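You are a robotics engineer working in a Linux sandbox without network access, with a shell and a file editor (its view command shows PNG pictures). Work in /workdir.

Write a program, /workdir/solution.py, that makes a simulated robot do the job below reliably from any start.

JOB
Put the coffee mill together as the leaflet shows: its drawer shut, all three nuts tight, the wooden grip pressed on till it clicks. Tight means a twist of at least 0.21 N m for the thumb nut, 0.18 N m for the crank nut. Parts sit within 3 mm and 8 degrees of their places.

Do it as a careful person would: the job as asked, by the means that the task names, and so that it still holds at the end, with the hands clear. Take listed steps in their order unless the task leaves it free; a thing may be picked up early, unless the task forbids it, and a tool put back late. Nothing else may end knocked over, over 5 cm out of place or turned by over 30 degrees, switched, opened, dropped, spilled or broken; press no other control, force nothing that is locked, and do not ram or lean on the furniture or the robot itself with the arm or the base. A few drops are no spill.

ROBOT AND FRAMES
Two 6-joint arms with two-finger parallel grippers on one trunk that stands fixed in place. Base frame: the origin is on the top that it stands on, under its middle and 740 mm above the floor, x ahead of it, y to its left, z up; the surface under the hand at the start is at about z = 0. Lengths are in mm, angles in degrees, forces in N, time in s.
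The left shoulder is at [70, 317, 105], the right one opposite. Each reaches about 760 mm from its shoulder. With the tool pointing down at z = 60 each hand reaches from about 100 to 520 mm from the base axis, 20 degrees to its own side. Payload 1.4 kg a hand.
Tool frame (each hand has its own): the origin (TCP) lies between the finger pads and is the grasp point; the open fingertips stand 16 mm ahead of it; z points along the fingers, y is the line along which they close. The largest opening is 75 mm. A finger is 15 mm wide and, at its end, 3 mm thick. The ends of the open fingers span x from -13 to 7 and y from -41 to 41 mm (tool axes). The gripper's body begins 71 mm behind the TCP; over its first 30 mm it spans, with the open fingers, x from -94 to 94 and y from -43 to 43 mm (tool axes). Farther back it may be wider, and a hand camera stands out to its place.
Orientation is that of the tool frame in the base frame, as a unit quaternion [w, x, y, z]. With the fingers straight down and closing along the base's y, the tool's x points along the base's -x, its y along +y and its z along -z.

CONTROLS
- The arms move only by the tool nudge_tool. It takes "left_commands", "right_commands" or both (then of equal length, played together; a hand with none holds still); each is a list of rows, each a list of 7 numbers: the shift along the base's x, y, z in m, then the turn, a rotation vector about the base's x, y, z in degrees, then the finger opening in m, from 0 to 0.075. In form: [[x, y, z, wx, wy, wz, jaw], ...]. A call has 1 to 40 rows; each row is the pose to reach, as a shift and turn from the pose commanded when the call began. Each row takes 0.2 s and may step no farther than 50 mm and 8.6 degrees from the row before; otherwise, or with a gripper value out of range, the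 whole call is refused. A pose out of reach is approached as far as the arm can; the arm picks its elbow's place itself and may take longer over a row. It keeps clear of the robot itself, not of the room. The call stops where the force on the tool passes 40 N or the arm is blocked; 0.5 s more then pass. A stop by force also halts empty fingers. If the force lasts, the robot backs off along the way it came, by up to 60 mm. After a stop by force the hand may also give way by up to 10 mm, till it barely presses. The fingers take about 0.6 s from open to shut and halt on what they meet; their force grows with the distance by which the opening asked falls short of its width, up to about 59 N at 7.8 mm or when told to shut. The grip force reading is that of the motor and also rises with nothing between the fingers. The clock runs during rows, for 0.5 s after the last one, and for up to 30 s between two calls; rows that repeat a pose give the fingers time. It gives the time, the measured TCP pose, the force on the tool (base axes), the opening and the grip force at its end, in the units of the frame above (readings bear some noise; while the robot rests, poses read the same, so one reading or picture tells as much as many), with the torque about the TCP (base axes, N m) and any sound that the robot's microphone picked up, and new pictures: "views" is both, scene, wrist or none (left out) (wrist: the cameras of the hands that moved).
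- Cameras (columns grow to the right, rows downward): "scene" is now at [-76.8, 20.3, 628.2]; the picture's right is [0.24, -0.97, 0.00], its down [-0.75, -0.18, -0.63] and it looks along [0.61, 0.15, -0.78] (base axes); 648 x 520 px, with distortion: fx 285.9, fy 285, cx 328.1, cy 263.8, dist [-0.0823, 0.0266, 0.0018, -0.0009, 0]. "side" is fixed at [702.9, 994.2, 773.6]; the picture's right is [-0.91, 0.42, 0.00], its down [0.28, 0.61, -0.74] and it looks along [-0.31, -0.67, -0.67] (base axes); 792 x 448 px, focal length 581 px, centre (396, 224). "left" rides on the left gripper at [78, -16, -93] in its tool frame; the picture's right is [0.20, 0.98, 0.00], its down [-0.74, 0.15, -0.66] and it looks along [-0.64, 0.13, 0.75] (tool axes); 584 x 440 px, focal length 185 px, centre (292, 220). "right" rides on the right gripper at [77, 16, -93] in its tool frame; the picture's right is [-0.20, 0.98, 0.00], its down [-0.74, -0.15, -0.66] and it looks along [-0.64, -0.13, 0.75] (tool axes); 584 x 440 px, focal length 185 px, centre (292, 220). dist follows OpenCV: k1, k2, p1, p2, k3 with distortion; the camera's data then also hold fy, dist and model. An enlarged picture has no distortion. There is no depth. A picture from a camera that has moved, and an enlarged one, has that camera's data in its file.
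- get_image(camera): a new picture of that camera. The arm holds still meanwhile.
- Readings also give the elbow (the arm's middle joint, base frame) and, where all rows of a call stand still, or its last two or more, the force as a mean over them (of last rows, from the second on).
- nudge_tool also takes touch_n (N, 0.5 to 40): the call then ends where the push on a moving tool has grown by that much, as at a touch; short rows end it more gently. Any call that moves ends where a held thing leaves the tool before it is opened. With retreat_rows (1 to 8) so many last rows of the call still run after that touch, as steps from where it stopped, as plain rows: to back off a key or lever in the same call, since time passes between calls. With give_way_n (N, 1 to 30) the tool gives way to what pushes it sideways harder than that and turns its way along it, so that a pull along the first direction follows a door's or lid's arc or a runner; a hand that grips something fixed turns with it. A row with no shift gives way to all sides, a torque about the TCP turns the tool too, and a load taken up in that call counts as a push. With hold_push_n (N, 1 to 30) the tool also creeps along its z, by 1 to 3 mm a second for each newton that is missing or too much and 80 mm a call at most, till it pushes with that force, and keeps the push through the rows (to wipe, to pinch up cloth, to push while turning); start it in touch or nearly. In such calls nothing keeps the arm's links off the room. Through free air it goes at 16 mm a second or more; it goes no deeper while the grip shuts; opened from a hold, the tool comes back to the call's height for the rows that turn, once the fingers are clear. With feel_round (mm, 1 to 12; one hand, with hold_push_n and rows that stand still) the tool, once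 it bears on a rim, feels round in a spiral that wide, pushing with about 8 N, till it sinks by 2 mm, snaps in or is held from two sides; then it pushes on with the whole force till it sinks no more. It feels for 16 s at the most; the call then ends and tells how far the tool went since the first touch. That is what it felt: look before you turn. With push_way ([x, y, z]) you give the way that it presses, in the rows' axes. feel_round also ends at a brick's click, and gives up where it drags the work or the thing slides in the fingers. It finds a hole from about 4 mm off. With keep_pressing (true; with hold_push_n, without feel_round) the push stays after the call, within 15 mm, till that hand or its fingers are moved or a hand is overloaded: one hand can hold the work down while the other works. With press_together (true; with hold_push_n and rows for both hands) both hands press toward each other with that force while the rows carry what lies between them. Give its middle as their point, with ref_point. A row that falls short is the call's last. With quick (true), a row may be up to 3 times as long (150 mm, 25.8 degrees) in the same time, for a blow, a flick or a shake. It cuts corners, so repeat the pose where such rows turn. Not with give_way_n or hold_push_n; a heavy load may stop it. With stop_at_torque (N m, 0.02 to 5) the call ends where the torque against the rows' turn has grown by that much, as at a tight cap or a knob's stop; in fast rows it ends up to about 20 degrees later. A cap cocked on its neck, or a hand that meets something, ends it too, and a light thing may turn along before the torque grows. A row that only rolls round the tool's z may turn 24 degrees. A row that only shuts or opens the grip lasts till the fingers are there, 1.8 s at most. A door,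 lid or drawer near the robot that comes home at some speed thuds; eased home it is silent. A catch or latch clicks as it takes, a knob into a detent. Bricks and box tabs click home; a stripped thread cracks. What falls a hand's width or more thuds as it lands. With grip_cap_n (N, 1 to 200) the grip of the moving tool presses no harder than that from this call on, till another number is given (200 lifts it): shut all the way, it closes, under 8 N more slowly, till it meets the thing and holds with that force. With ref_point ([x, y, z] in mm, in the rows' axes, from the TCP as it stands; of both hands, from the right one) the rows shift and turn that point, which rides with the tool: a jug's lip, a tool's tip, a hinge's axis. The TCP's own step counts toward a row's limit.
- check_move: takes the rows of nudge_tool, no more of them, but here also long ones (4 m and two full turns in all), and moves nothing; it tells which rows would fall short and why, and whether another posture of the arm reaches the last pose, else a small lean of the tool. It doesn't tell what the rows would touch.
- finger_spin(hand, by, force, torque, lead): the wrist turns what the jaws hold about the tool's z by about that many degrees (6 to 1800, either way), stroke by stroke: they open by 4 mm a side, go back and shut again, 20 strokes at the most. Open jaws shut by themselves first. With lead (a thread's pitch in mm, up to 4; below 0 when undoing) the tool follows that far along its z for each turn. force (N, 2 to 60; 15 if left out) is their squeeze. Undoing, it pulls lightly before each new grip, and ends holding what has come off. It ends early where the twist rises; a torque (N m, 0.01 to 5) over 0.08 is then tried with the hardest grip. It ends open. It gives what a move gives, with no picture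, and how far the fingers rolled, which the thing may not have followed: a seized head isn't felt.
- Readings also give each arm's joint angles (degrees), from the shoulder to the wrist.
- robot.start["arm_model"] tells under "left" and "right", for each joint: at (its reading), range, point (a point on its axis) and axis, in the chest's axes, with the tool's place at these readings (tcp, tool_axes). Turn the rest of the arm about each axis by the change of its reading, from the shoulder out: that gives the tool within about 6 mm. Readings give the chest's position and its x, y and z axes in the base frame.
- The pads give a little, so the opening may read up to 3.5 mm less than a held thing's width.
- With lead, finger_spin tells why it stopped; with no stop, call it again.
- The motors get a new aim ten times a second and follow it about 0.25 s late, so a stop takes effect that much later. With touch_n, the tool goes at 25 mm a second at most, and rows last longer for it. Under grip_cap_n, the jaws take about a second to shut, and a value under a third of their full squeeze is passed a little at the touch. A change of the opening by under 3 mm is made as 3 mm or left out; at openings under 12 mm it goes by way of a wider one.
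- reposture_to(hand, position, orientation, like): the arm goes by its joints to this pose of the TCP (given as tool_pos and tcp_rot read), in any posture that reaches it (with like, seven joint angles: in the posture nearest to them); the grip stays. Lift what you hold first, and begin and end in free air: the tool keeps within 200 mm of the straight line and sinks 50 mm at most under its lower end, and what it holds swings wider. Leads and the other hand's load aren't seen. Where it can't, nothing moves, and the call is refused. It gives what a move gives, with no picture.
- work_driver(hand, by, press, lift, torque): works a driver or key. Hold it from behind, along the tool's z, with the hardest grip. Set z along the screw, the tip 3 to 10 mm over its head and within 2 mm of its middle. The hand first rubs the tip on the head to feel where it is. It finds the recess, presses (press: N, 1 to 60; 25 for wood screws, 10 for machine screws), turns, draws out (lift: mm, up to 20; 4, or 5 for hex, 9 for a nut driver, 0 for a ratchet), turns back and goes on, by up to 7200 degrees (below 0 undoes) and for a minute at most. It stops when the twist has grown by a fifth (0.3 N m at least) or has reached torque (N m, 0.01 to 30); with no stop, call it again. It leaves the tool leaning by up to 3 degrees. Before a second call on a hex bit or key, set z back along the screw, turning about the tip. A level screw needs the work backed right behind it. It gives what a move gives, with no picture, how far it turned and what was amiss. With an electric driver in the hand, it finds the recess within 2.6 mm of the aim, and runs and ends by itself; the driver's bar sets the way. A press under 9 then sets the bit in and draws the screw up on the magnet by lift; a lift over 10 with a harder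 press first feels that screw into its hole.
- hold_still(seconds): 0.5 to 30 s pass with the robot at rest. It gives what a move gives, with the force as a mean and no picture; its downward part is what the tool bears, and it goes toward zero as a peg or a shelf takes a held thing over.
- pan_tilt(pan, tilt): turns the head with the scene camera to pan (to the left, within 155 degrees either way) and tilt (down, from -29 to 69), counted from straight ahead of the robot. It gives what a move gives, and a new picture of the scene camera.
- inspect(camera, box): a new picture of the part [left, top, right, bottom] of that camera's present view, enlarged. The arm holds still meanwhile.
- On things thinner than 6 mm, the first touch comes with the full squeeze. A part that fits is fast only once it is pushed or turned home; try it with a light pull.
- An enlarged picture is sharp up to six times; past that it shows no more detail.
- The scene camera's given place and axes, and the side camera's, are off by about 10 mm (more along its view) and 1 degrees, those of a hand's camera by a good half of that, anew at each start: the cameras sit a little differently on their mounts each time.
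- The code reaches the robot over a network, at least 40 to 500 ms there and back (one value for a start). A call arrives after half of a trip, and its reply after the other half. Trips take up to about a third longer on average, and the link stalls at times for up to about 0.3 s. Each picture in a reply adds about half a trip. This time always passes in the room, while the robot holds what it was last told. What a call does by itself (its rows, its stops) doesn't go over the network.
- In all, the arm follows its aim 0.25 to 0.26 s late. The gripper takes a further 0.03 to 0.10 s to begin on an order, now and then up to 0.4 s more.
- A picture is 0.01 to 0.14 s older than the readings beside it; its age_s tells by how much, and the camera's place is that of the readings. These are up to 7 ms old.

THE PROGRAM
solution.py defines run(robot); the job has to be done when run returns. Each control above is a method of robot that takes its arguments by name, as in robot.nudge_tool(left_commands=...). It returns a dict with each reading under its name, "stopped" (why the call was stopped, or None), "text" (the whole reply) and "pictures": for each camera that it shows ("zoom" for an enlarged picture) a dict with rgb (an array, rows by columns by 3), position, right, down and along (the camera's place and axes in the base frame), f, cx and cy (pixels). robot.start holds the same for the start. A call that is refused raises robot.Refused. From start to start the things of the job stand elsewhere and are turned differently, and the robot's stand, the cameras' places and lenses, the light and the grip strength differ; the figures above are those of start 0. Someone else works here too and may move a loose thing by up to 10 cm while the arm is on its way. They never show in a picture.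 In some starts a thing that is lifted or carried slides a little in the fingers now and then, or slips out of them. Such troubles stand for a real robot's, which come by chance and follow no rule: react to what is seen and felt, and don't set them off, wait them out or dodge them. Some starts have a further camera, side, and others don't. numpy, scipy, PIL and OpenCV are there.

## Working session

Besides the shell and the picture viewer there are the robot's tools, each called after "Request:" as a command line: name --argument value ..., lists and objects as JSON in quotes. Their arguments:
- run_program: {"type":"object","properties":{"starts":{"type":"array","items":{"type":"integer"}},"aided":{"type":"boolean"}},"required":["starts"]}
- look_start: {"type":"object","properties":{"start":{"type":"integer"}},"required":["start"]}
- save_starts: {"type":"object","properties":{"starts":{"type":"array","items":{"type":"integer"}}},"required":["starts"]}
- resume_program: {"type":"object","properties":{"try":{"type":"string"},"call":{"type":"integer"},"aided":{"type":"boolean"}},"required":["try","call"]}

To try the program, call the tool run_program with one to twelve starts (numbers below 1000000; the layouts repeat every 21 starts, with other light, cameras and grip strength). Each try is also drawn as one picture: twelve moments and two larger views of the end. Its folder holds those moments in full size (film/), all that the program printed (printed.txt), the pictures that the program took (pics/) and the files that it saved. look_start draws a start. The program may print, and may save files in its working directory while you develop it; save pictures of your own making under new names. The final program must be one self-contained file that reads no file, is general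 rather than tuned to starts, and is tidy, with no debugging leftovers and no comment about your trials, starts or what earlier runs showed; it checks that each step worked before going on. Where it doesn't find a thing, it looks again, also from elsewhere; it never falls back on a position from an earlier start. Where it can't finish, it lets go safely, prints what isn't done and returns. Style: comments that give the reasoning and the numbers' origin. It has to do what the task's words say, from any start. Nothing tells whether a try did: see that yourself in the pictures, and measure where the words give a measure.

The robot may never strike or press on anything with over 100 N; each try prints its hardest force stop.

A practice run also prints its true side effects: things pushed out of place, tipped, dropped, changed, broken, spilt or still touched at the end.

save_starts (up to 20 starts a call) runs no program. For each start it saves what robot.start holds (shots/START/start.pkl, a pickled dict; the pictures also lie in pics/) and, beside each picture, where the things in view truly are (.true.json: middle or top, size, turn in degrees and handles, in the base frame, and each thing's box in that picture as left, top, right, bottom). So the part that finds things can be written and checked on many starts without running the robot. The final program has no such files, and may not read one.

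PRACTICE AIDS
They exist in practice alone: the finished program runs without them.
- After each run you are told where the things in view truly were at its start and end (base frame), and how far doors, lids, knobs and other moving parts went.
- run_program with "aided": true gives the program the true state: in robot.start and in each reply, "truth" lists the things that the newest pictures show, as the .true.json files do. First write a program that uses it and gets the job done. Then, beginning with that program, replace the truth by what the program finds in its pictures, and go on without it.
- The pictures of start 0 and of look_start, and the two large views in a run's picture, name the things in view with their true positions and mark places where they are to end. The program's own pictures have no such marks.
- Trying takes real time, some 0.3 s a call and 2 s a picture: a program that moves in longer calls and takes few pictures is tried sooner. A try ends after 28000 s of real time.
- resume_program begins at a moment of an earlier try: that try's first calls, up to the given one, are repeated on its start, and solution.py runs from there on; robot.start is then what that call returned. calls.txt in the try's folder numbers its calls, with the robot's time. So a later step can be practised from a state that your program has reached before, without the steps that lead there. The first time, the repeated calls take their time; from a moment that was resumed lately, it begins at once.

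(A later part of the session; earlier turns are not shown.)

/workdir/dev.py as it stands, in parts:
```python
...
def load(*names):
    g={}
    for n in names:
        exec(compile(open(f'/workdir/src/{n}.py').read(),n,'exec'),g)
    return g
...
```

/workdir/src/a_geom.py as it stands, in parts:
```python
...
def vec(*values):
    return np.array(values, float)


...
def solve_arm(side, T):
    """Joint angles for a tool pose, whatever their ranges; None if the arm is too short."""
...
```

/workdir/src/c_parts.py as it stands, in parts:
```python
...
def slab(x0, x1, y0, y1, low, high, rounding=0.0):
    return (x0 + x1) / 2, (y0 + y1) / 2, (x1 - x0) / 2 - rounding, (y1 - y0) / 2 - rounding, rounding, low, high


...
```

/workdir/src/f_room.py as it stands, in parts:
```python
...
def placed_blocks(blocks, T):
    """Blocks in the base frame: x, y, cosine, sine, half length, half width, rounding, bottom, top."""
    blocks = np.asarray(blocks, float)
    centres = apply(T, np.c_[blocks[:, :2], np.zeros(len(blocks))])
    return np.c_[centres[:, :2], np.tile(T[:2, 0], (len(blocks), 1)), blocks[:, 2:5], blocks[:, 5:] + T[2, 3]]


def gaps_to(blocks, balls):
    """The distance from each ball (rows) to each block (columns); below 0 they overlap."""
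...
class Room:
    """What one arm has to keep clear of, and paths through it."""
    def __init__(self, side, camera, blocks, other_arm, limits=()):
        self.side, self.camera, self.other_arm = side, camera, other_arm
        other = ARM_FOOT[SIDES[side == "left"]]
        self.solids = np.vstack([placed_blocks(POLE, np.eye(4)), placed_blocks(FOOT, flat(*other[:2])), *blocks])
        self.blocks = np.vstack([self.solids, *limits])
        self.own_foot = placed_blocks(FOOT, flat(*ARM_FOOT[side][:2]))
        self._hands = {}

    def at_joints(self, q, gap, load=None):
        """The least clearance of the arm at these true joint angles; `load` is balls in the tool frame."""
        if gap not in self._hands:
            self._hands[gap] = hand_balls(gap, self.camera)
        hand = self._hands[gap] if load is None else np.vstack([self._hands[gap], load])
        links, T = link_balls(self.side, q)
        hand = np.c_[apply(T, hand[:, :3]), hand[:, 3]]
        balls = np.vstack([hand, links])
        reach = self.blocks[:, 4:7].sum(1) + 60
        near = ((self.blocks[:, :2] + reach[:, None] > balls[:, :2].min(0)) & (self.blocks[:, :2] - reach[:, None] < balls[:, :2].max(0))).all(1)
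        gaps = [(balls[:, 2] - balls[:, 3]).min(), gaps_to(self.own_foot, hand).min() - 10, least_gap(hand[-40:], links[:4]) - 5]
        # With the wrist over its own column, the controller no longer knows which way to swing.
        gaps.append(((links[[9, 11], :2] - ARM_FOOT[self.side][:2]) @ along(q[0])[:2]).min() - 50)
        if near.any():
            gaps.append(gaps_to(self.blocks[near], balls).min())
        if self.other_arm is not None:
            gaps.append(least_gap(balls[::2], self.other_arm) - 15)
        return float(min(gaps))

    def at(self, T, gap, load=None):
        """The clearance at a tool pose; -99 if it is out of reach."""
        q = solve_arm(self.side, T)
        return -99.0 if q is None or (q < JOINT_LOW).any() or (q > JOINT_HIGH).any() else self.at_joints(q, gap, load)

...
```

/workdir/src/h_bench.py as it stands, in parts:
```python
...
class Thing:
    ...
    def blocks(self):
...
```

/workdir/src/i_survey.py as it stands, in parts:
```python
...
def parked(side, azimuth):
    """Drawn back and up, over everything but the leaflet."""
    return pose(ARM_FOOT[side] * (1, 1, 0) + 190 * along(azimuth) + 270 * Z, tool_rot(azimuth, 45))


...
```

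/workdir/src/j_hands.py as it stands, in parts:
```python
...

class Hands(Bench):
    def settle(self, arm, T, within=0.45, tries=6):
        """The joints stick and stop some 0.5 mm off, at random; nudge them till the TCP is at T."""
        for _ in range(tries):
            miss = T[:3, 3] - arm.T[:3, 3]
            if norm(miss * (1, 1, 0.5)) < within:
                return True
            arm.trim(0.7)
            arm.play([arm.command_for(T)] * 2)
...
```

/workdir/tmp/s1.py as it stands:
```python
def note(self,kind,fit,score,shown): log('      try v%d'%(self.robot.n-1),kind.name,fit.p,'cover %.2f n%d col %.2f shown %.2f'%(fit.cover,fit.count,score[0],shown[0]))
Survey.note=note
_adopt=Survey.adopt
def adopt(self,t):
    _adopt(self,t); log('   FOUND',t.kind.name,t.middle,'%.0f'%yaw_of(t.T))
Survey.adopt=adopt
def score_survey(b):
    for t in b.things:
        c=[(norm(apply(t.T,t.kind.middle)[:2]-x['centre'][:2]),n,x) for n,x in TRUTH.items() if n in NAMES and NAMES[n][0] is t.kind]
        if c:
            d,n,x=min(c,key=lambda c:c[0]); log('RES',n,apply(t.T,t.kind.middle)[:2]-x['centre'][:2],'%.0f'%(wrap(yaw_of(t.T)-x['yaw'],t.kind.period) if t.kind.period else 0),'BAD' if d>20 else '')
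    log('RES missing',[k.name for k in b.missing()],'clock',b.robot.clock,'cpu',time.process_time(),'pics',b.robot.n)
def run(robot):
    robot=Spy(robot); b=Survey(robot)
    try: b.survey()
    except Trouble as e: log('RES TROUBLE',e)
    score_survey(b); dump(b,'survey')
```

```bash
cd /workdir; cat src/d_vision.py src/d_wcolour.py; cat dev.py
```

```text
# --------------------------------------------------------------------------------------
# Pictures, and fitting a mesh to the edges in them.
# --------------------------------------------------------------------------------------

class View:
    """An undistorted picture with its camera's pose (axes: right, down, along)."""

    def __init__(self, picture, camera=None):
        self.rgb = np.ascontiguousarray(picture["rgb"])
        self.f, self.centre = float(picture["f"]), vec(picture["cx"], picture["cy"]) - 0.5
        self.size = vec(*self.rgb.shape[1::-1])
        self.camera = camera_pose(picture) if camera is None else camera
        self.hiders = []            # meshes in the camera's own frame, such as the fingers
        self.blind = np.zeros(self.rgb.shape[:2], np.uint8)         # where the arms may show
        # The root lifts the faint edges between dark faces; the blur takes the grain out.
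        self.smooth = cv2.GaussianBlur(np.sqrt(self.rgb.astype(np.float32) + 8) * 16, (0, 0), 0.9)
        self._blurred, self._grain = {1: self.smooth}, {}

    def local(self, points):
        return (np.asarray(points, float) - self.camera[:3, 3]) @ self.camera[:3, :3]

    def pixels(self, local):
        return local[..., :2] / np.maximum(local[..., 2:], 1e-3) * self.f + self.centre

    def project(self, points):
        return self.pixels(self.local(points))

    def inside(self, pixels, margin=2):
        return ((pixels > margin) & (pixels < self.size - 1 - margin)).all(-1)

    def rays(self, pixels):
        d = (np.asarray(pixels, float) - self.centre) / self.f
        return np.concatenate([d, np.ones(d.shape[:-1] + (1,))], -1) @ self.camera[:3, :3].T

    def on_level(self, pixels, z):
        """Where the lines of sight through these pixels meet the height z."""
        d, eye = self.rays(pixels), self.camera[:3, 3]
        return eye + d * ((z - eye[2]) / np.minimum(d[..., 2:], -1e-3))

    def sample(self, pixels, image=None):
        at = np.asarray(pixels, np.float32)
        image = self.smooth if image is None else image
        # remap wants a picture of places, with sides under 32768.
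        count = at.size // 2
        grid = np.resize(at, (count // 256 + 1, 256, 2))
        values = cv2.remap(image, grid, None, cv2.INTER_LINEAR, borderMode=cv2.BORDER_REPLICATE)
        return values.reshape(-1, *image.shape[2:])[:count].reshape(at.shape[:-1] + image.shape[2:])

    def blurred(self, scale):
        if scale not in self._blurred:
            self._blurred[scale] = cv2.GaussianBlur(self.smooth, (0, 0), 0.6 * scale)
        return self._blurred[scale]

    def grain(self, shrink):
        """Edge directions (as doubled angles, so their sense doesn't count), each weighted from
        0 for a plain face to 1 for a clear edge, in the picture made `shrink` times smaller."""
        if shrink not in self._grain:
            image = np.ascontiguousarray(self.blurred(shrink)[::shrink, ::shrink])
            gx, gy = (cv2.Sobel(image, cv2.CV_32F, *d, scale=1 / 8) for d in ((1, 0), (0, 1)))
            xx, yy, xy = (gx * gx).sum(2), (gy * gy).sum(2), (gx * gy).sum(2)
            full = xx + yy + 16.0 * shrink ** 0.5
            self._grain[shrink] = np.dstack([(xx - yy) / full, 2 * xy / full])
        return self._grain[shrink]


def camera_pose(picture):
    u, _, vt = np.linalg.svd(np.column_stack([picture["right"], picture["down"], picture["along"]]))
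    return pose(picture["position"], u @ vt)


def hidden(local_points, solids, tolerance=0.6):
    """Which points lie behind a face of these (points, faces) pairs, all in the camera's frame."""
    found = np.zeros(len(local_points), bool)
    if not len(local_points):
        return found
    distance = np.linalg.norm(local_points, axis=1)
    rays = (local_points / distance[:, None]).astype(np.float32)
    for points, faces in solids:
        a, b, c = points[faces].transpose(1, 0, 2)
        walls = np.stack([np.cross(a, b), np.cross(b, c), np.cross(c, a)])
        volume = (walls[0] * c).sum(1)
        walls, volume = walls[:, volume < -1e-6].astype(np.float32), volume[volume < -1e-6]
        i, k = np.nonzero((rays @ walls[0].T <= 0) & (rays @ walls[1].T <= 0) & (rays @ walls[2].T <= 0))
        reach = volume[k] / np.minimum((walls[:, k].sum(0) * rays[i]).sum(1), -1e-9)
        found[i[reach < distance[i] - tolerance]] = True
    return found


def solids_in(view, mesh, T, others):
    placed = [(mesh, T)] + list(others)
    return [(view.local(apply(P, m.points)), m.faces) for m, P in placed] + [(m.points, m.faces) for m in view.hiders]


def outline(view, mesh, T, others=(), count=350):
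    """Points spread evenly along the mesh's visible edges: (edge number, share of its length)."""
    local = view.local(apply(T, mesh.points))
    eye = apply(inv(T), view.camera[:3, 3])
    front = ((eye - mesh.points[mesh.faces[:, 0]]) * mesh.normals).sum(1) > 0
    a, b, left, right = mesh.edges.T
    drawn = (front[left] != front[right]) | (mesh.creased & front[left])
    drawn = np.nonzero(drawn & (local[a, 2] > 12) & (local[b, 2] > 12))[0]
    if not len(drawn):
        return drawn, np.zeros(0)
    at = view.pixels(local)
    ends = np.cumsum(np.minimum(np.linalg.norm(at[a[drawn]] - at[b[drawn]], axis=1), 900) + 1e-9)
    marks = np.arange(0.5, ends[-1], max(2.0, ends[-1] / (3 * count)))
    k = np.searchsorted(ends, marks)
    share = 1 - (ends[k] - marks) / np.diff(ends, prepend=0)[k]
    edge = drawn[k]
    points = local[a[edge]] + share[:, None] * (local[b[edge]] - local[a[edge]])
    at = view.pixels(points)
    keep = np.nonzero(view.inside(at, 4) & (view.sample(at, view.blind) == 0))[0]
    keep = keep[np.linspace(0, len(keep) - 1, min(len(keep), 2 * count)).astype(int)]
    keep = keep[~hidden(points[keep], solids_in(view, mesh, T, others))]
    return edge[keep], share[keep]


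def patches(view, mesh, T, others=(), count=200):
    """Points spread evenly over the mesh as it shows: the points, their paints, and whether each is in sight."""
    corners = mesh.points[mesh.faces]
    toward = apply(inv(T), view.camera[:3, 3]) - corners[:, 0]
    shown = np.cumsum(np.maximum((toward * mesh.normals).sum(1), 0) * mesh.areas)
    face = np.searchsorted(shown, (np.arange(count) + 0.5) / count * shown[-1])
    points = np.einsum("nk,nkj->nj", np.random.default_rng(0).dirichlet((1, 1, 1), count), corners[face])
    own = ~hidden(view.local(apply(T, points)), solids_in(view, mesh, T, ())[:1])
    local = view.local(apply(T, points[own]))
    seen = (local[:, 2] > 12) & view.inside(view.pixels(local)) & ~hidden(local, solids_in(view, mesh, T, others)[1:])
    return points[own], mesh.paints[face[own]], seen


def edge_points(mesh, edge, share):
    """The points themselves and their edges' directions, in the mesh's frame."""
    a, b = mesh.points[mesh.edges[edge, 0]], mesh.points[mesh.edges[edge, 1]]
    return a + share[:, None] * (b - a), (b - a) / (np.linalg.norm(b - a, axis=1, keepdims=True) + 1e-12)


def drawn_at(view, T, points, directions):
    """Where edge points fall in the picture, and the unit normals of their edges there."""
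    at = view.project(apply(T, points))
    run = view.project(apply(T, points + 0.1 * directions)) - at
    run /= np.linalg.norm(run, axis=1, keepdims=True) + 1e-12
    return at, np.c_[-run[:, 1], run[:, 0]]


def nearest_edges(view, at, normals, reach):
    """For each point, the offset along its normal to the likeliest edge within reach (pixels),
    and how clear that edge is, from 0 to 1."""
    scale = 1 if reach < 8 else 2 if reach < 16 else 4      # a wide search heeds bold edges only
    steps = np.arange(-math.ceil(reach / scale) - 2, math.ceil(reach / scale) + 2.01, 0.5) * scale
    run = np.c_[normals[:, 1], -normals[:, 0]]
    line = at[:, None] + steps[None, :, None] * normals[:, None]
    profile = sum(view.sample(line + s * run[:, None], view.blurred(scale)) for s in (-2.0, 0.0, 2.0)) / 3
    slope = np.linalg.norm(profile[:, 4:] - profile[:, :-4], axis=2) / 2
    before, here, after = slope[:, :-2], slope[:, 1:-1], slope[:, 2:]
    offsets = steps[3:-3]
    clear = here ** 2 / (here ** 2 + 3.0 ** 2 * scale)
    worth = np.where((here >= before) & (here > after), clear * np.exp(-0.5 * (offsets / (0.6 * reach)) ** 2), 0)
    i, k = np.arange(len(at)), worth.argmax(1)
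    fine = 0.25 * (before - after)[i, k] / np.minimum((before - 2 * here + after)[i, k], -1e-6)
    return offsets[k] + scale * np.clip(fine, -0.25, 0.25), np.where(worth[i, k] > 0, clear[i, k], 0)


def best_shifts(view, at, normals, reach, shrink, count=1):
    """The shifts of the whole outline, within reach (pixels), that lay it best on the edges."""
    grain = view.grain(shrink)
    r = int(reach / shrink) + 1
    spots = np.round(at / shrink).astype(int)
    low, high = spots.min(0), spots.max(0) + 1
    template = np.zeros((high[1] - low[1], high[0] - low[0], 2), np.float32)
    np.add.at(template, (spots[:, 1] - low[1], spots[:, 0] - low[0]),
              np.c_[normals[:, 0] ** 2 - normals[:, 1] ** 2, 2 * normals[:, 0] * normals[:, 1]])
    padded = np.pad(grain, ((r + 1, r + 1), (r + 1, r + 1), (0, 0)))
    window = padded[low[1] + 1:high[1] + 2 * r + 1, low[0] + 1:high[0] + 2 * r + 1]
    score = cv2.matchTemplate(np.ascontiguousarray(window), template, cv2.TM_CCORR) / len(at)
    y, x = np.mgrid[-r:r + 1, -r:r + 1]
    score *= 1 - 0.15 * (x * x + y * y) / r ** 2
    peaks = np.argwhere(score == ndimage.maximum_filter(score, 5))
    peaks = peaks[np.argsort(-score[peaks[:, 0], peaks[:, 1]])[:count]]
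    return [(float(score[j, i]), vec(i - r, j - r) * shrink) for j, i in peaks]


def spread(shift, turn, axes=None):
    """Covariance of a pose's error (shift, then turn) from standard deviations along given axes."""
    A = np.kron(np.eye(2), np.eye(3) if axes is None else axes[:3, :3])
    return A @ np.diag(np.r_[np.broadcast_to(shift, 3), np.broadcast_to(turn, 3)] ** 2 + 1e-8) @ A.T


def stepped(T, step, pivot):
    """T after a step (shift, turn about the pivot) in base axes."""
    return shifted(turned(T, step[3:], pivot), step[:3])


def motion_rows(view, world, pivot):
    """How the pixels of these points move with each of a step's six numbers."""
    local = view.local(world)
    dx = np.c_[np.ones(len(local)), np.zeros(len(local)), -local[:, 0] / local[:, 2]]
    dy = np.c_[np.zeros(len(local)), np.ones(len(local)), -local[:, 1] / local[:, 2]]
    d = np.stack([dx, dy], 1) @ view.camera[:3, :3].T * (view.f / local[:, 2])[:, None, None]
    return np.concatenate([d, np.cross((world - pivot)[:, None], d) * np.pi / 180], 2)


class Fit:
    """A fitted pose: its covariance, and the share of the outline that lies on real edges."""

    def __init__(self, T, cover=0.0, count=0, covariance=None, step=None, strain=0.0):
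        self.T, self.cover, self.count, self.covariance = T, cover, count, covariance
        self.step, self.strain = np.zeros(6) if step is None else step, strain

    @property
    def p(self):
        return self.T[:3, 3]

    def merit(self):
        return self.cover - 0.004 * self.strain ** 2


def refine(views, mesh, T0, prior, pivot, others=(), step=None, reaches=(7, 5, 3.5, 2.5, 2), count=350):
    """Gauss-Newton on the distances between the drawn and the seen edges, held toward T0 by the prior."""
    step = np.zeros(6) if step is None else step.copy()
    stiffness = np.linalg.inv(prior)
    fit = Fit(T0)
    for round_, reach in enumerate(reaches):
        T = stepped(T0, step, pivot)
        if round_ in (0, len(reaches) - 3):
            marks = [edge_points(mesh, *outline(view, mesh, T, others, count)) for view in views]
        rows, misses, clears = [], [], []
        for view, (points, directions) in zip(views, marks):
            if len(points):
                at, normals = drawn_at(view, T, points, directions)
                miss, clear = nearest_edges(view, at, normals, reach)
                rows.append(np.einsum("nk,nkj->nj", normals, motion_rows(view, apply(T, points), pivot + step[:3])))
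                misses.append(miss)
                clears.append(clear)
        if sum(map(len, misses)) < 12:
            return Fit(T)
        J, miss, clear = np.vstack(rows), np.concatenate(misses), np.concatenate(clears)
        change = np.zeros(6)
        for _ in range(4):
            left = miss - J @ change
            # Neighbouring points err alike, so all of them together count as 60 of 0.5 px each.
            weight = clear / (1 + (left / (0.3 * reach)) ** 2) ** 2 * min(1, 60 / len(miss)) / max(0.5, reach / 8) ** 2
            information = J.T @ (J * weight[:, None]) + stiffness
            change = np.linalg.solve(information, J.T @ (weight * miss) - stiffness @ step)
        step += change
        cover = float(np.mean(clear * np.exp(-0.5 * ((miss - J @ change) / 1.2) ** 2)))
        fit = Fit(stepped(T0, step, pivot), cover, len(miss), np.linalg.inv(information), step,
                  float(np.sqrt(step @ stiffness @ step)))
    return fit


def locate(view, mesh, T0, prior, pivot=None, others=(), turns=(0,), tries=2, more_views=(), restarts=0):
    """Find a mesh near T0: slide its outline over the picture as far as the prior allows, at
    each of the turns about its own axis, then refine the best places from coarse to fine.
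    Restarts shake the best fit loose from where it may have caught on the wrong edges."""
    pivot = apply(T0, mesh.points.mean(0)) if pivot is None else pivot
    starts = []
    for turn in turns:
        T = T0 @ pose(R=rz(turn))
        points, directions = edge_points(mesh, *outline(view, mesh, T, others, 200))
        if len(points) < 12:
            continue
        rows = motion_rows(view, apply(T, points), pivot)
        G = rows.mean(0)
        scatter = G @ prior @ G.T + np.eye(2) * 0.01
        reach = min(3 * math.sqrt(np.linalg.eigvalsh(scatter)[1]) + 3, 300)
        gain = prior @ G.T @ np.linalg.inv(scatter)
        # What a shift can't mend: how far the outline may still be warped, in pixels.
        rest = prior - gain @ G @ prior
        warp = math.sqrt(np.einsum("nki,ij,nkj->", rows, rest, rows) / len(rows))
        # The outline is tried nearer and farther too, along the way it warps most.
        root = np.linalg.cholesky(rest + 1e-9 * np.eye(6))
        worst = root @ np.linalg.svd(rows.reshape(-1, 6) @ root, full_matrices=False)[2][0]
        for share in (0,) if warp < 2 else (0, -1.2, 1.2) if warp < 6 else (0, -0.7, 0.7, -1.4, 1.4, -2.1, 2.1):
            at, normals = drawn_at(view, stepped(T, share * worst, pivot), points, directions)
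            seen = view.inside(at)
            if seen.sum() >= 12:
                shrink = 4 if warp > 6 else 2 if warp > 2 or reach > 60 and np.ptp(at, axis=0).max() > 70 else 1
                starts += [(score * (1 - 0.02 * share ** 2), T, share * worst + gain @ shift, warp)
                           for score, shift in best_shifts(view, at[seen], normals[seen], reach, shrink, tries)]
< truncated lines 282-289 >
...overed place are enough.
        if best.cover > 0.6 and sum(fit.cover > best.cover - 0.03 for fit in fits) >= 2:
            break
        origin = stepped(best.T, np.r_[-best.step[:3], 0, 0, 0], pivot)
        origin = stepped(origin, np.r_[0, 0, 0, -best.step[3:]], pivot)
        shake = np.linalg.cholesky(prior) @ dice.normal(0, 0.25 + 0.25 * (attempt % 3), 6)
        # The outline's middle stays where it was found; only its warp changes.
        fits.append(refine([view, *more_views], mesh, origin, prior, pivot, others, best.step + shake - gain @ G @ shake,
                           [r for r in (32, 24, 16, 16, 11, 11) if r < 3 * warp] + [7, 7, 5, 3.5, 2.5, 2], 200))
        best = max(fits, key=Fit.merit)
    return best


# --------------------------------------------------------------------------------------
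# Colour. Light and colour cast differ from camera to camera, so a pixel's tint (log red/green,
# log blue/green, log green) is counted from the table's. Each paint is the box of tints that
# its faces were measured to have.
# --------------------------------------------------------------------------------------

DARK = ((0.07, 0.07, -1.6), (0.15, 0.15, -0.45))
PALE_WOOD = ((0.20, -0.27, -0.8), (0.40, -0.12, 0.4))
YELLOW = ((0.10, -0.60, -0.8), (0.38, -0.25, 0.7))
PAINTS = {"table": ((-0.02, -0.03, -1.0), (0.035, 0.035, 0.5)),
          "black": DARK, "iron": DARK, "plinth": DARK,
          "steel": ((0.07, 0.07, -0.3), (0.14, 0.14, 0.6)),
          "mirror": ((-0.02, -0.02, -1.0), (0.045, 0.045, -0.25)),      # bright steel mirrors the table in its sides
          "white": ((0.065, -0.02, -0.5), (0.14, 0.06, 0.6)),
          "beech": PALE_WOOD, "oak": PALE_WOOD,
          "brass": YELLOW, "bronze": YELLOW,
          "walnut": ((0.22, -0.14, -1.4), (0.45, 0.03, -0.25)),
          "red": ((0.50, -0.02, -1.7), (1.20, 0.15, -0.4)),
          "blue": ((-0.40, 0.30, -0.9), (-0.05, 0.80, 0.3))}
TINT_BLUR = vec(0.03, 0.03, 0.15)


def tints(view):
    logs = np.log(cv2.GaussianBlur(view.rgb.astype(np.float32), (0, 0), 1.0) + 6)
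    return np.dstack([logs[..., 0] - logs[..., 1], logs[..., 2] - logs[..., 1], logs[..., 1]])


def table_tint(view):
    """The table is the greenest of the picture's common tints."""
    tint = tints(view)[::4, ::4].reshape(-1, 3)
    counts, reds, blues = np.histogram2d(tint[:, 0], tint[:, 1], 100, [[-0.5, 0.5], [-0.6, 0.4]])
    counts = ndimage.gaussian_filter(counts, 1.5)
    peaks = np.argwhere((counts == ndimage.maximum_filter(counts, 7)) & (counts > 0.06 * counts.max()))
    red, blue = peaks[peaks.sum(1).argmin()]
    return np.median(tint[np.abs(tint[:, :2] - (reds[red], blues[blue]) - 0.005).max(1) < 0.03], 0)


def fill(mask, view, points, faces=None, grow=0.0):
    """Mark where a mesh, or else the hull of some points, shows in a view, `grow` mm wider."""
    local = view.local(points)
    ahead = local[:, 2] > 15
    if ahead.sum() < 3:
        return
    at = np.round(np.clip(view.pixels(local), -5000, 5000)).astype(np.int32)
    width = int(min(2 * grow * view.f / np.median(local[ahead, 2]), 200))
    for corners in [cv2.convexHull(at[ahead])] if faces is None else at[faces[ahead[faces].all(1)]]:
        cv2.fillConvexPoly(mask, corners, 1)
        if width > 1:
            cv2.polylines(mask, [corners], True, 1, width)


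class Colours:
    """What the pixels of a view look like. Those of `covered` tell nothing, since the robot or a
    known thing shows there; those of `beyond` lie past the table's edge."""

    def __init__(self, view, table):
        self.view, self.tint, self._likeness = view, tints(view) - table, {}
        # The table is brighter in some places than in others.
        sample = self.tint[::6, ::6].reshape(-1, 3)
        self.tint[..., 2] -= np.median(np.r_[np.zeros(300), sample[np.abs(sample[:, :2]).max(1) < 0.04, 2]])
        self.covered, self.beyond = view.blind.copy(), np.ones_like(view.blind)
        green = cv2.findNonZero(cv2.morphologyEx((self.like("table") > 0.7).astype(np.uint8), cv2.MORPH_OPEN, np.ones((7, 7))))
        self.table_hull = np.zeros((0, 2), np.int32) if green is None else cv2.convexHull(green)[:, 0]
        if len(self.table_hull):
            cv2.fillConvexPoly(self.beyond, self.table_hull, 0)

    def like(self, paint):
        if PAINTS[paint] not in self._likeness:
            low, high = np.array(PAINTS[paint], np.float32)
            out = np.maximum(np.maximum(low - self.tint, self.tint - high), 0) / TINT_BLUR.astype(np.float32)
            self._likeness[PAINTS[paint]] = np.exp(-0.5 * np.einsum("ijk,ijk->ij", out, out))
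        return self._likeness[PAINTS[paint]]

    def blobs(self, least=50.0):
        """Patches of over `least` square mm that are neither table nor known, as pixels; largest first."""
        strange = ((self.like("table") < 0.4) & (self.covered == 0) & (self.beyond == 0)).astype(np.uint8)
        count, labels, stats, middles = cv2.connectedComponentsWithStats(cv2.morphologyEx(strange, cv2.MORPH_OPEN, np.ones((2, 2))))
        areas = stats[:, 4] * (self.view.local(self.view.on_level(middles, 0))[:, 2] / self.view.f) ** 2
        return [np.argwhere(labels == k)[:, ::-1] for k in 1 + np.argsort(-areas[1:]) if areas[k] > least]

    def area(self, paint, blob):
        """The square mm of a blob that show a paint."""
        depth = self.view.local(self.view.on_level(blob.mean(0), 0))[2]
        return self.like(paint)[blob[:, 1], blob[:, 0]].sum() * (depth / self.view.f) ** 2

    def agreement(self, mesh, T, shifts=((0, 0),)):
        """How well a mesh's paints show where it is drawn, with bare table around it: up to 1, for
        each of these shifts in pixels. Also the share of it that is in sight."""
        view = self.view
        points, paints, _ = patches(view, mesh, T, count=70)
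        known = np.isin(paints, list(PAINTS))
        inner, paints = view.project(apply(T, points[known])), paints[known]
        hull = cv2.convexHull(np.clip(view.project(apply(T, mesh.points)), -5000, 5000).astype(np.float32))[:, 0]
        if len(inner) < 5 or len(hull) < 3:
            return np.zeros(len(shifts)), np.zeros(len(shifts))
        ends = np.cumsum(np.linalg.norm(hull - np.roll(hull, 1, 0), axis=1))
        outer = np.column_stack([np.interp(np.arange(32) / 32 * ends[-1], ends, hull[:, k], period=ends[-1]) for k in (0, 1)])
        away = outer - outer.mean(0)
        lengths = np.linalg.norm(away, axis=1, keepdims=True) + 1e-9
        outer += away / lengths * (2 + 0.12 * lengths.mean())

        def looked_up(at):
            spots = np.round(at + np.asarray(shifts)[:, None]).astype(int)
            x, y = np.clip(spots, 0, view.size.astype(int) - 1).transpose(2, 0, 1)
            return x, y, view.inside(spots, 0) & (self.covered[y, x] == 0)

        x, y, open_ = looked_up(inner)
        own = np.zeros(x.shape)
        for paint in set(paints):
            own[:, paints == paint] = self.like(paint)[y[:, paints == paint], x[:, paints == paint]]
        inside = ((1.3 * own - 0.3 - 0.4 * self.like("table")[y, x] * (paints != "mirror")) * open_).sum(1) / (open_.sum(1) + 0.05 * len(inner))
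        shown = open_.mean(1)
        x, y, open_ = looked_up(outer)
        open_ &= self.beyond[y, x] == 0
        main = max(sorted(set(paints)), key=lambda paint: (paint != "mirror") * (paints == paint).sum())
        outside = ((self.like("table")[y, x] - self.like(main)[y, x]) * open_).sum(1) / (open_.sum(1) + 3)
        return 0.6 * inside + 0.45 * outside, shown

    def guess(self, kind, stance, blob):
        """The best poses of a thing on this blob by its colours: (agreement, pose), best first."""
        view, middle = self.view, apply(stance, kind.middle) * (1, 1, 0)
        centre = view.on_level(blob.mean(0), 0)
        size = kind.radius * view.f / view.local(centre)[2]
        stride = max(size / 6, 1.5)
        spots = np.unique(np.round(blob[::int(stride)] / stride), axis=0) * stride
        spots = np.unique(np.vstack([spots + stride * vec(i, j) for i in (-2, 0, 2) for j in (-2, 0, 2)]), axis=0)
        spots = spots[::len(spots) // 3000 + 1]
        period = kind.period if abs(stance[2, 2]) > 0.9 else 360
        found = []
        for yaw in range(0, period or 1, 15):
            at = centre
            # The perspective changes over a large blob, so the mesh is drawn again where it did best.
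            for _ in range(2):
                T = flat(*at[:2], yaw) @ pose(-middle) @ stance
                score, shown = self.agreement(kind.mesh, T, spots - view.project(at))
                score *= np.clip(shown / 0.6, 0, 1)
                before, at = at, view.on_level(spots[score.argmax()], 0)
                if norm(at - before) < 25:
                    break
            found.append((float(score.max()), shifted(T, at - before)))
        found.sort(key=lambda pair: -pair[0])
        return [(score, T) for k, (score, T) in enumerate(found)
                if all(abs(wrap(rotvec(T @ inv(P))[2], period or 1)) > 20 for _, P in found[:k])]

    def straight_feet(self, length):
        """Poses of boards that face the camera: where the table ends on a straight line of this length."""
        view, bare = self.view, (self.like("table") > 0.5).astype(np.uint8)
        inner = cv2.erode(1 - self.beyond, np.ones((9, 9))) & (1 - self.covered)
        ends = cv2.dilate(bare, np.ones((3, 3))) & (1 - bare) & inner
        points = view.on_level(np.argwhere(ends)[:, ::-1], 0)
        points = points[np.linalg.norm(points, axis=1) < 1200]
        # Along a line, its edge counts for it, bare table against it, and what is covered neither way.
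        support = np.where(cv2.dilate(ends, np.ones((3, 3))), 1, np.where(self.covered, 0.2, -bare.astype(float))).astype(np.float32)
        marks, window = np.arange(-1200, 1200, 10.0), round(length / 10)
        stencil = np.r_[-np.ones(3), np.ones(window), -np.ones(3)] / window
        found = []
        for yaw in range(0, 180, 2):
            counts, offsets = np.histogram(points @ along(yaw + 90), np.arange(-1200, 1200, 5))
            for k in np.argsort(-counts)[:3]:
                line = np.outer(marks, along(yaw)) + (offsets[k] + 2.5) * along(yaw + 90)
                at = view.project(line)
                score = np.convolve(view.sample(at, support) * view.inside(at), stencil, "same")
                T = flat(*line[score.argmax(), :2], yaw)
                found.append((score.max(), T if T[:3, 1] @ (T[:3, 3] - view.camera[:3, 3]) > 0 else T @ flat(0, 0, 180)))
        kept = []
        for score, T in sorted(found, key=lambda pair: -pair[0]):
            if score > 0.35 and all(distance > 70 or angle > 15 for distance, angle in (apart(T, P) for P in kept)):
                kept.append(T)
        return kept[:5]
import sys,pickle,glob,json,os
def load(*names):
    g={}
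    for n in names:
        exec(compile(open(f'/workdir/src/{n}.py').read(),n,'exec'),g)
    return g
import numpy as np, cv2
np.set_printoptions(precision=2,suppress=True,linewidth=200)
def draw(g,view,items,scale=1,img=None,gain=1.0,count=900):
    im=cv2.resize(np.clip(view.rgb*gain,0,255).astype(np.uint8),None,fx=scale,fy=scale,interpolation=cv2.INTER_CUBIC) if img is None else img
    cols=[(0,255,0),(255,0,255),(0,255,255),(255,255,0),(255,128,0)]
    for k,(m,T) in enumerate(items):
        e,s=g['outline'](view,m,T,[x for j,x in enumerate(items) if j!=k],count)
        if not len(e): continue
        P,_=g['edge_points'](m,e,s); at=(view.project(g['apply'](T,P))+0.5)*scale-0.5
        at=np.round(at).astype(int); ok=(at[:,0]>=0)&(at[:,1]>=0)&(at[:,0]<im.shape[1])&(at[:,1]<im.shape[0]); at=at[ok]
        im[at[:,1],at[:,0]]=cols[k%5]
        if scale>1: im[np.minimum(at[:,1]+1,im.shape[0]-1),at[:,0]]=cols[k%5]
    return im
def grid(ims,cols,out='/workdir/tmp/a.png'):
    h=max(i.shape[0] for i in ims); w=max(i.shape[1] for i in ims); rows=(len(ims)+cols-1)//cols
    W=np.zeros((rows*h,cols*w,3),np.uint8)
    for k,i in enumerate(ims): W[k//cols*h:k//cols*h+i.shape[0],k%cols*w:k%cols*w+i.shape[1]]=i
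    cv2.imwrite(out,W[...,::-1])
def things(t):
    out={}
    for x in t: out[x['name']+('2' if x['name'] in out else '')]=x
    return out
CORE=('a_geom','b_mesh','c_parts','d_vision','e_bearings','f_room','g_rig')
def loadview(g,f):
    d=pickle.load(open(f,'rb')); d['rgb']=cv2.imdecode(d['png'],1)[...,::-1]
    v=g['View'](d,d['camera']); v.name=d['name']; v.given=d['given']; v.d=d
    if v.name!='scene':
        b=g['Bearings'](d['mounts']); b.x=d['x']; v.hiders=[g['finger_mesh'](d['gap'][v.name]).at(g['inv'](b.mount(v.name)))]
    return v
```

View /workdir/start0/pics/000_side.png

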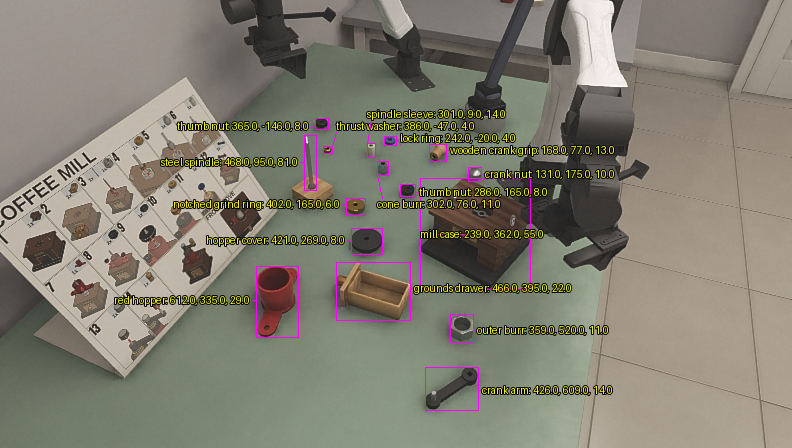

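```bash
cd /workdir; python3 - <<'E'
p='src/f_room.py'; s=open(p).read()
s=s.replace('''        self.blocks = np.vstack([self.solids, *limits])
''','''        self.limits = list(limits)          # the wall and the like, which only the arm's far half can reach
''')
s=s.replace('''        balls = np.vstack([hand, links])
        reach = self.blocks[:, 4:7].sum(1) + 60
        near = ((self.blocks[:, :2] + reach[:, None] > balls[:, :2].min(0)) & (self.blocks[:, :2] - reach[:, None] < balls[:, :2].max(0))).all(1)
''','''        balls = np.vstack([links, hand])
        reach = self.solids[:, 4:7].sum(1) + 60
        near = ((self.solids[:, :2] + reach[:, None] > balls[:, :2].min(0)) & (self.solids[:, :2] - reach[:, None] < balls[:, :2].max(0))).all(1)
''')
s=s.replace('''            gaps.append(gaps_to(self.blocks[near], balls).min())
''','''            gaps.append(gaps_to(self.solids[near], balls).min())
        gaps += [gaps_to(limit, balls[5:]).min() for limit in self.limits]
''')
open(p,'w').write(s)
p='src/j_hands.py'; s=open(p).read()
s=s.replace('class Hands(Bench)','class Hands(Survey)')
open(p,'w').write(s)
E
grep -n "\.blocks\b" src/*.py | grep -i room; ./mk tmp/lib1.py tmp/s1.py; cat > tmp/t.py <<'E'
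import dev,pickle,numpy as np
g=dev.load('a_geom','b_mesh','c_parts','d_vision','d_wcolour','e_bearings','f_room','g_rig','h_bench','i_survey'); globals().update(g)
r=Room('left',vec(78,-16,-93),[],None,[placed_blocks([slab(-2000,2000,-2000,2000,0,151)],np.eye(4))])
print(r.at(parked('left',5),75), solve_arm('left',parked('left',5)))
E
./py tmp/t.py
```

```text
src/f_room.py:69:    for x, y, a, b, rounding, low, high in kind.blocks:
1.1949388530806075 [  5.   -38.49 103.06  70.43  -0.    -0.  ]
```

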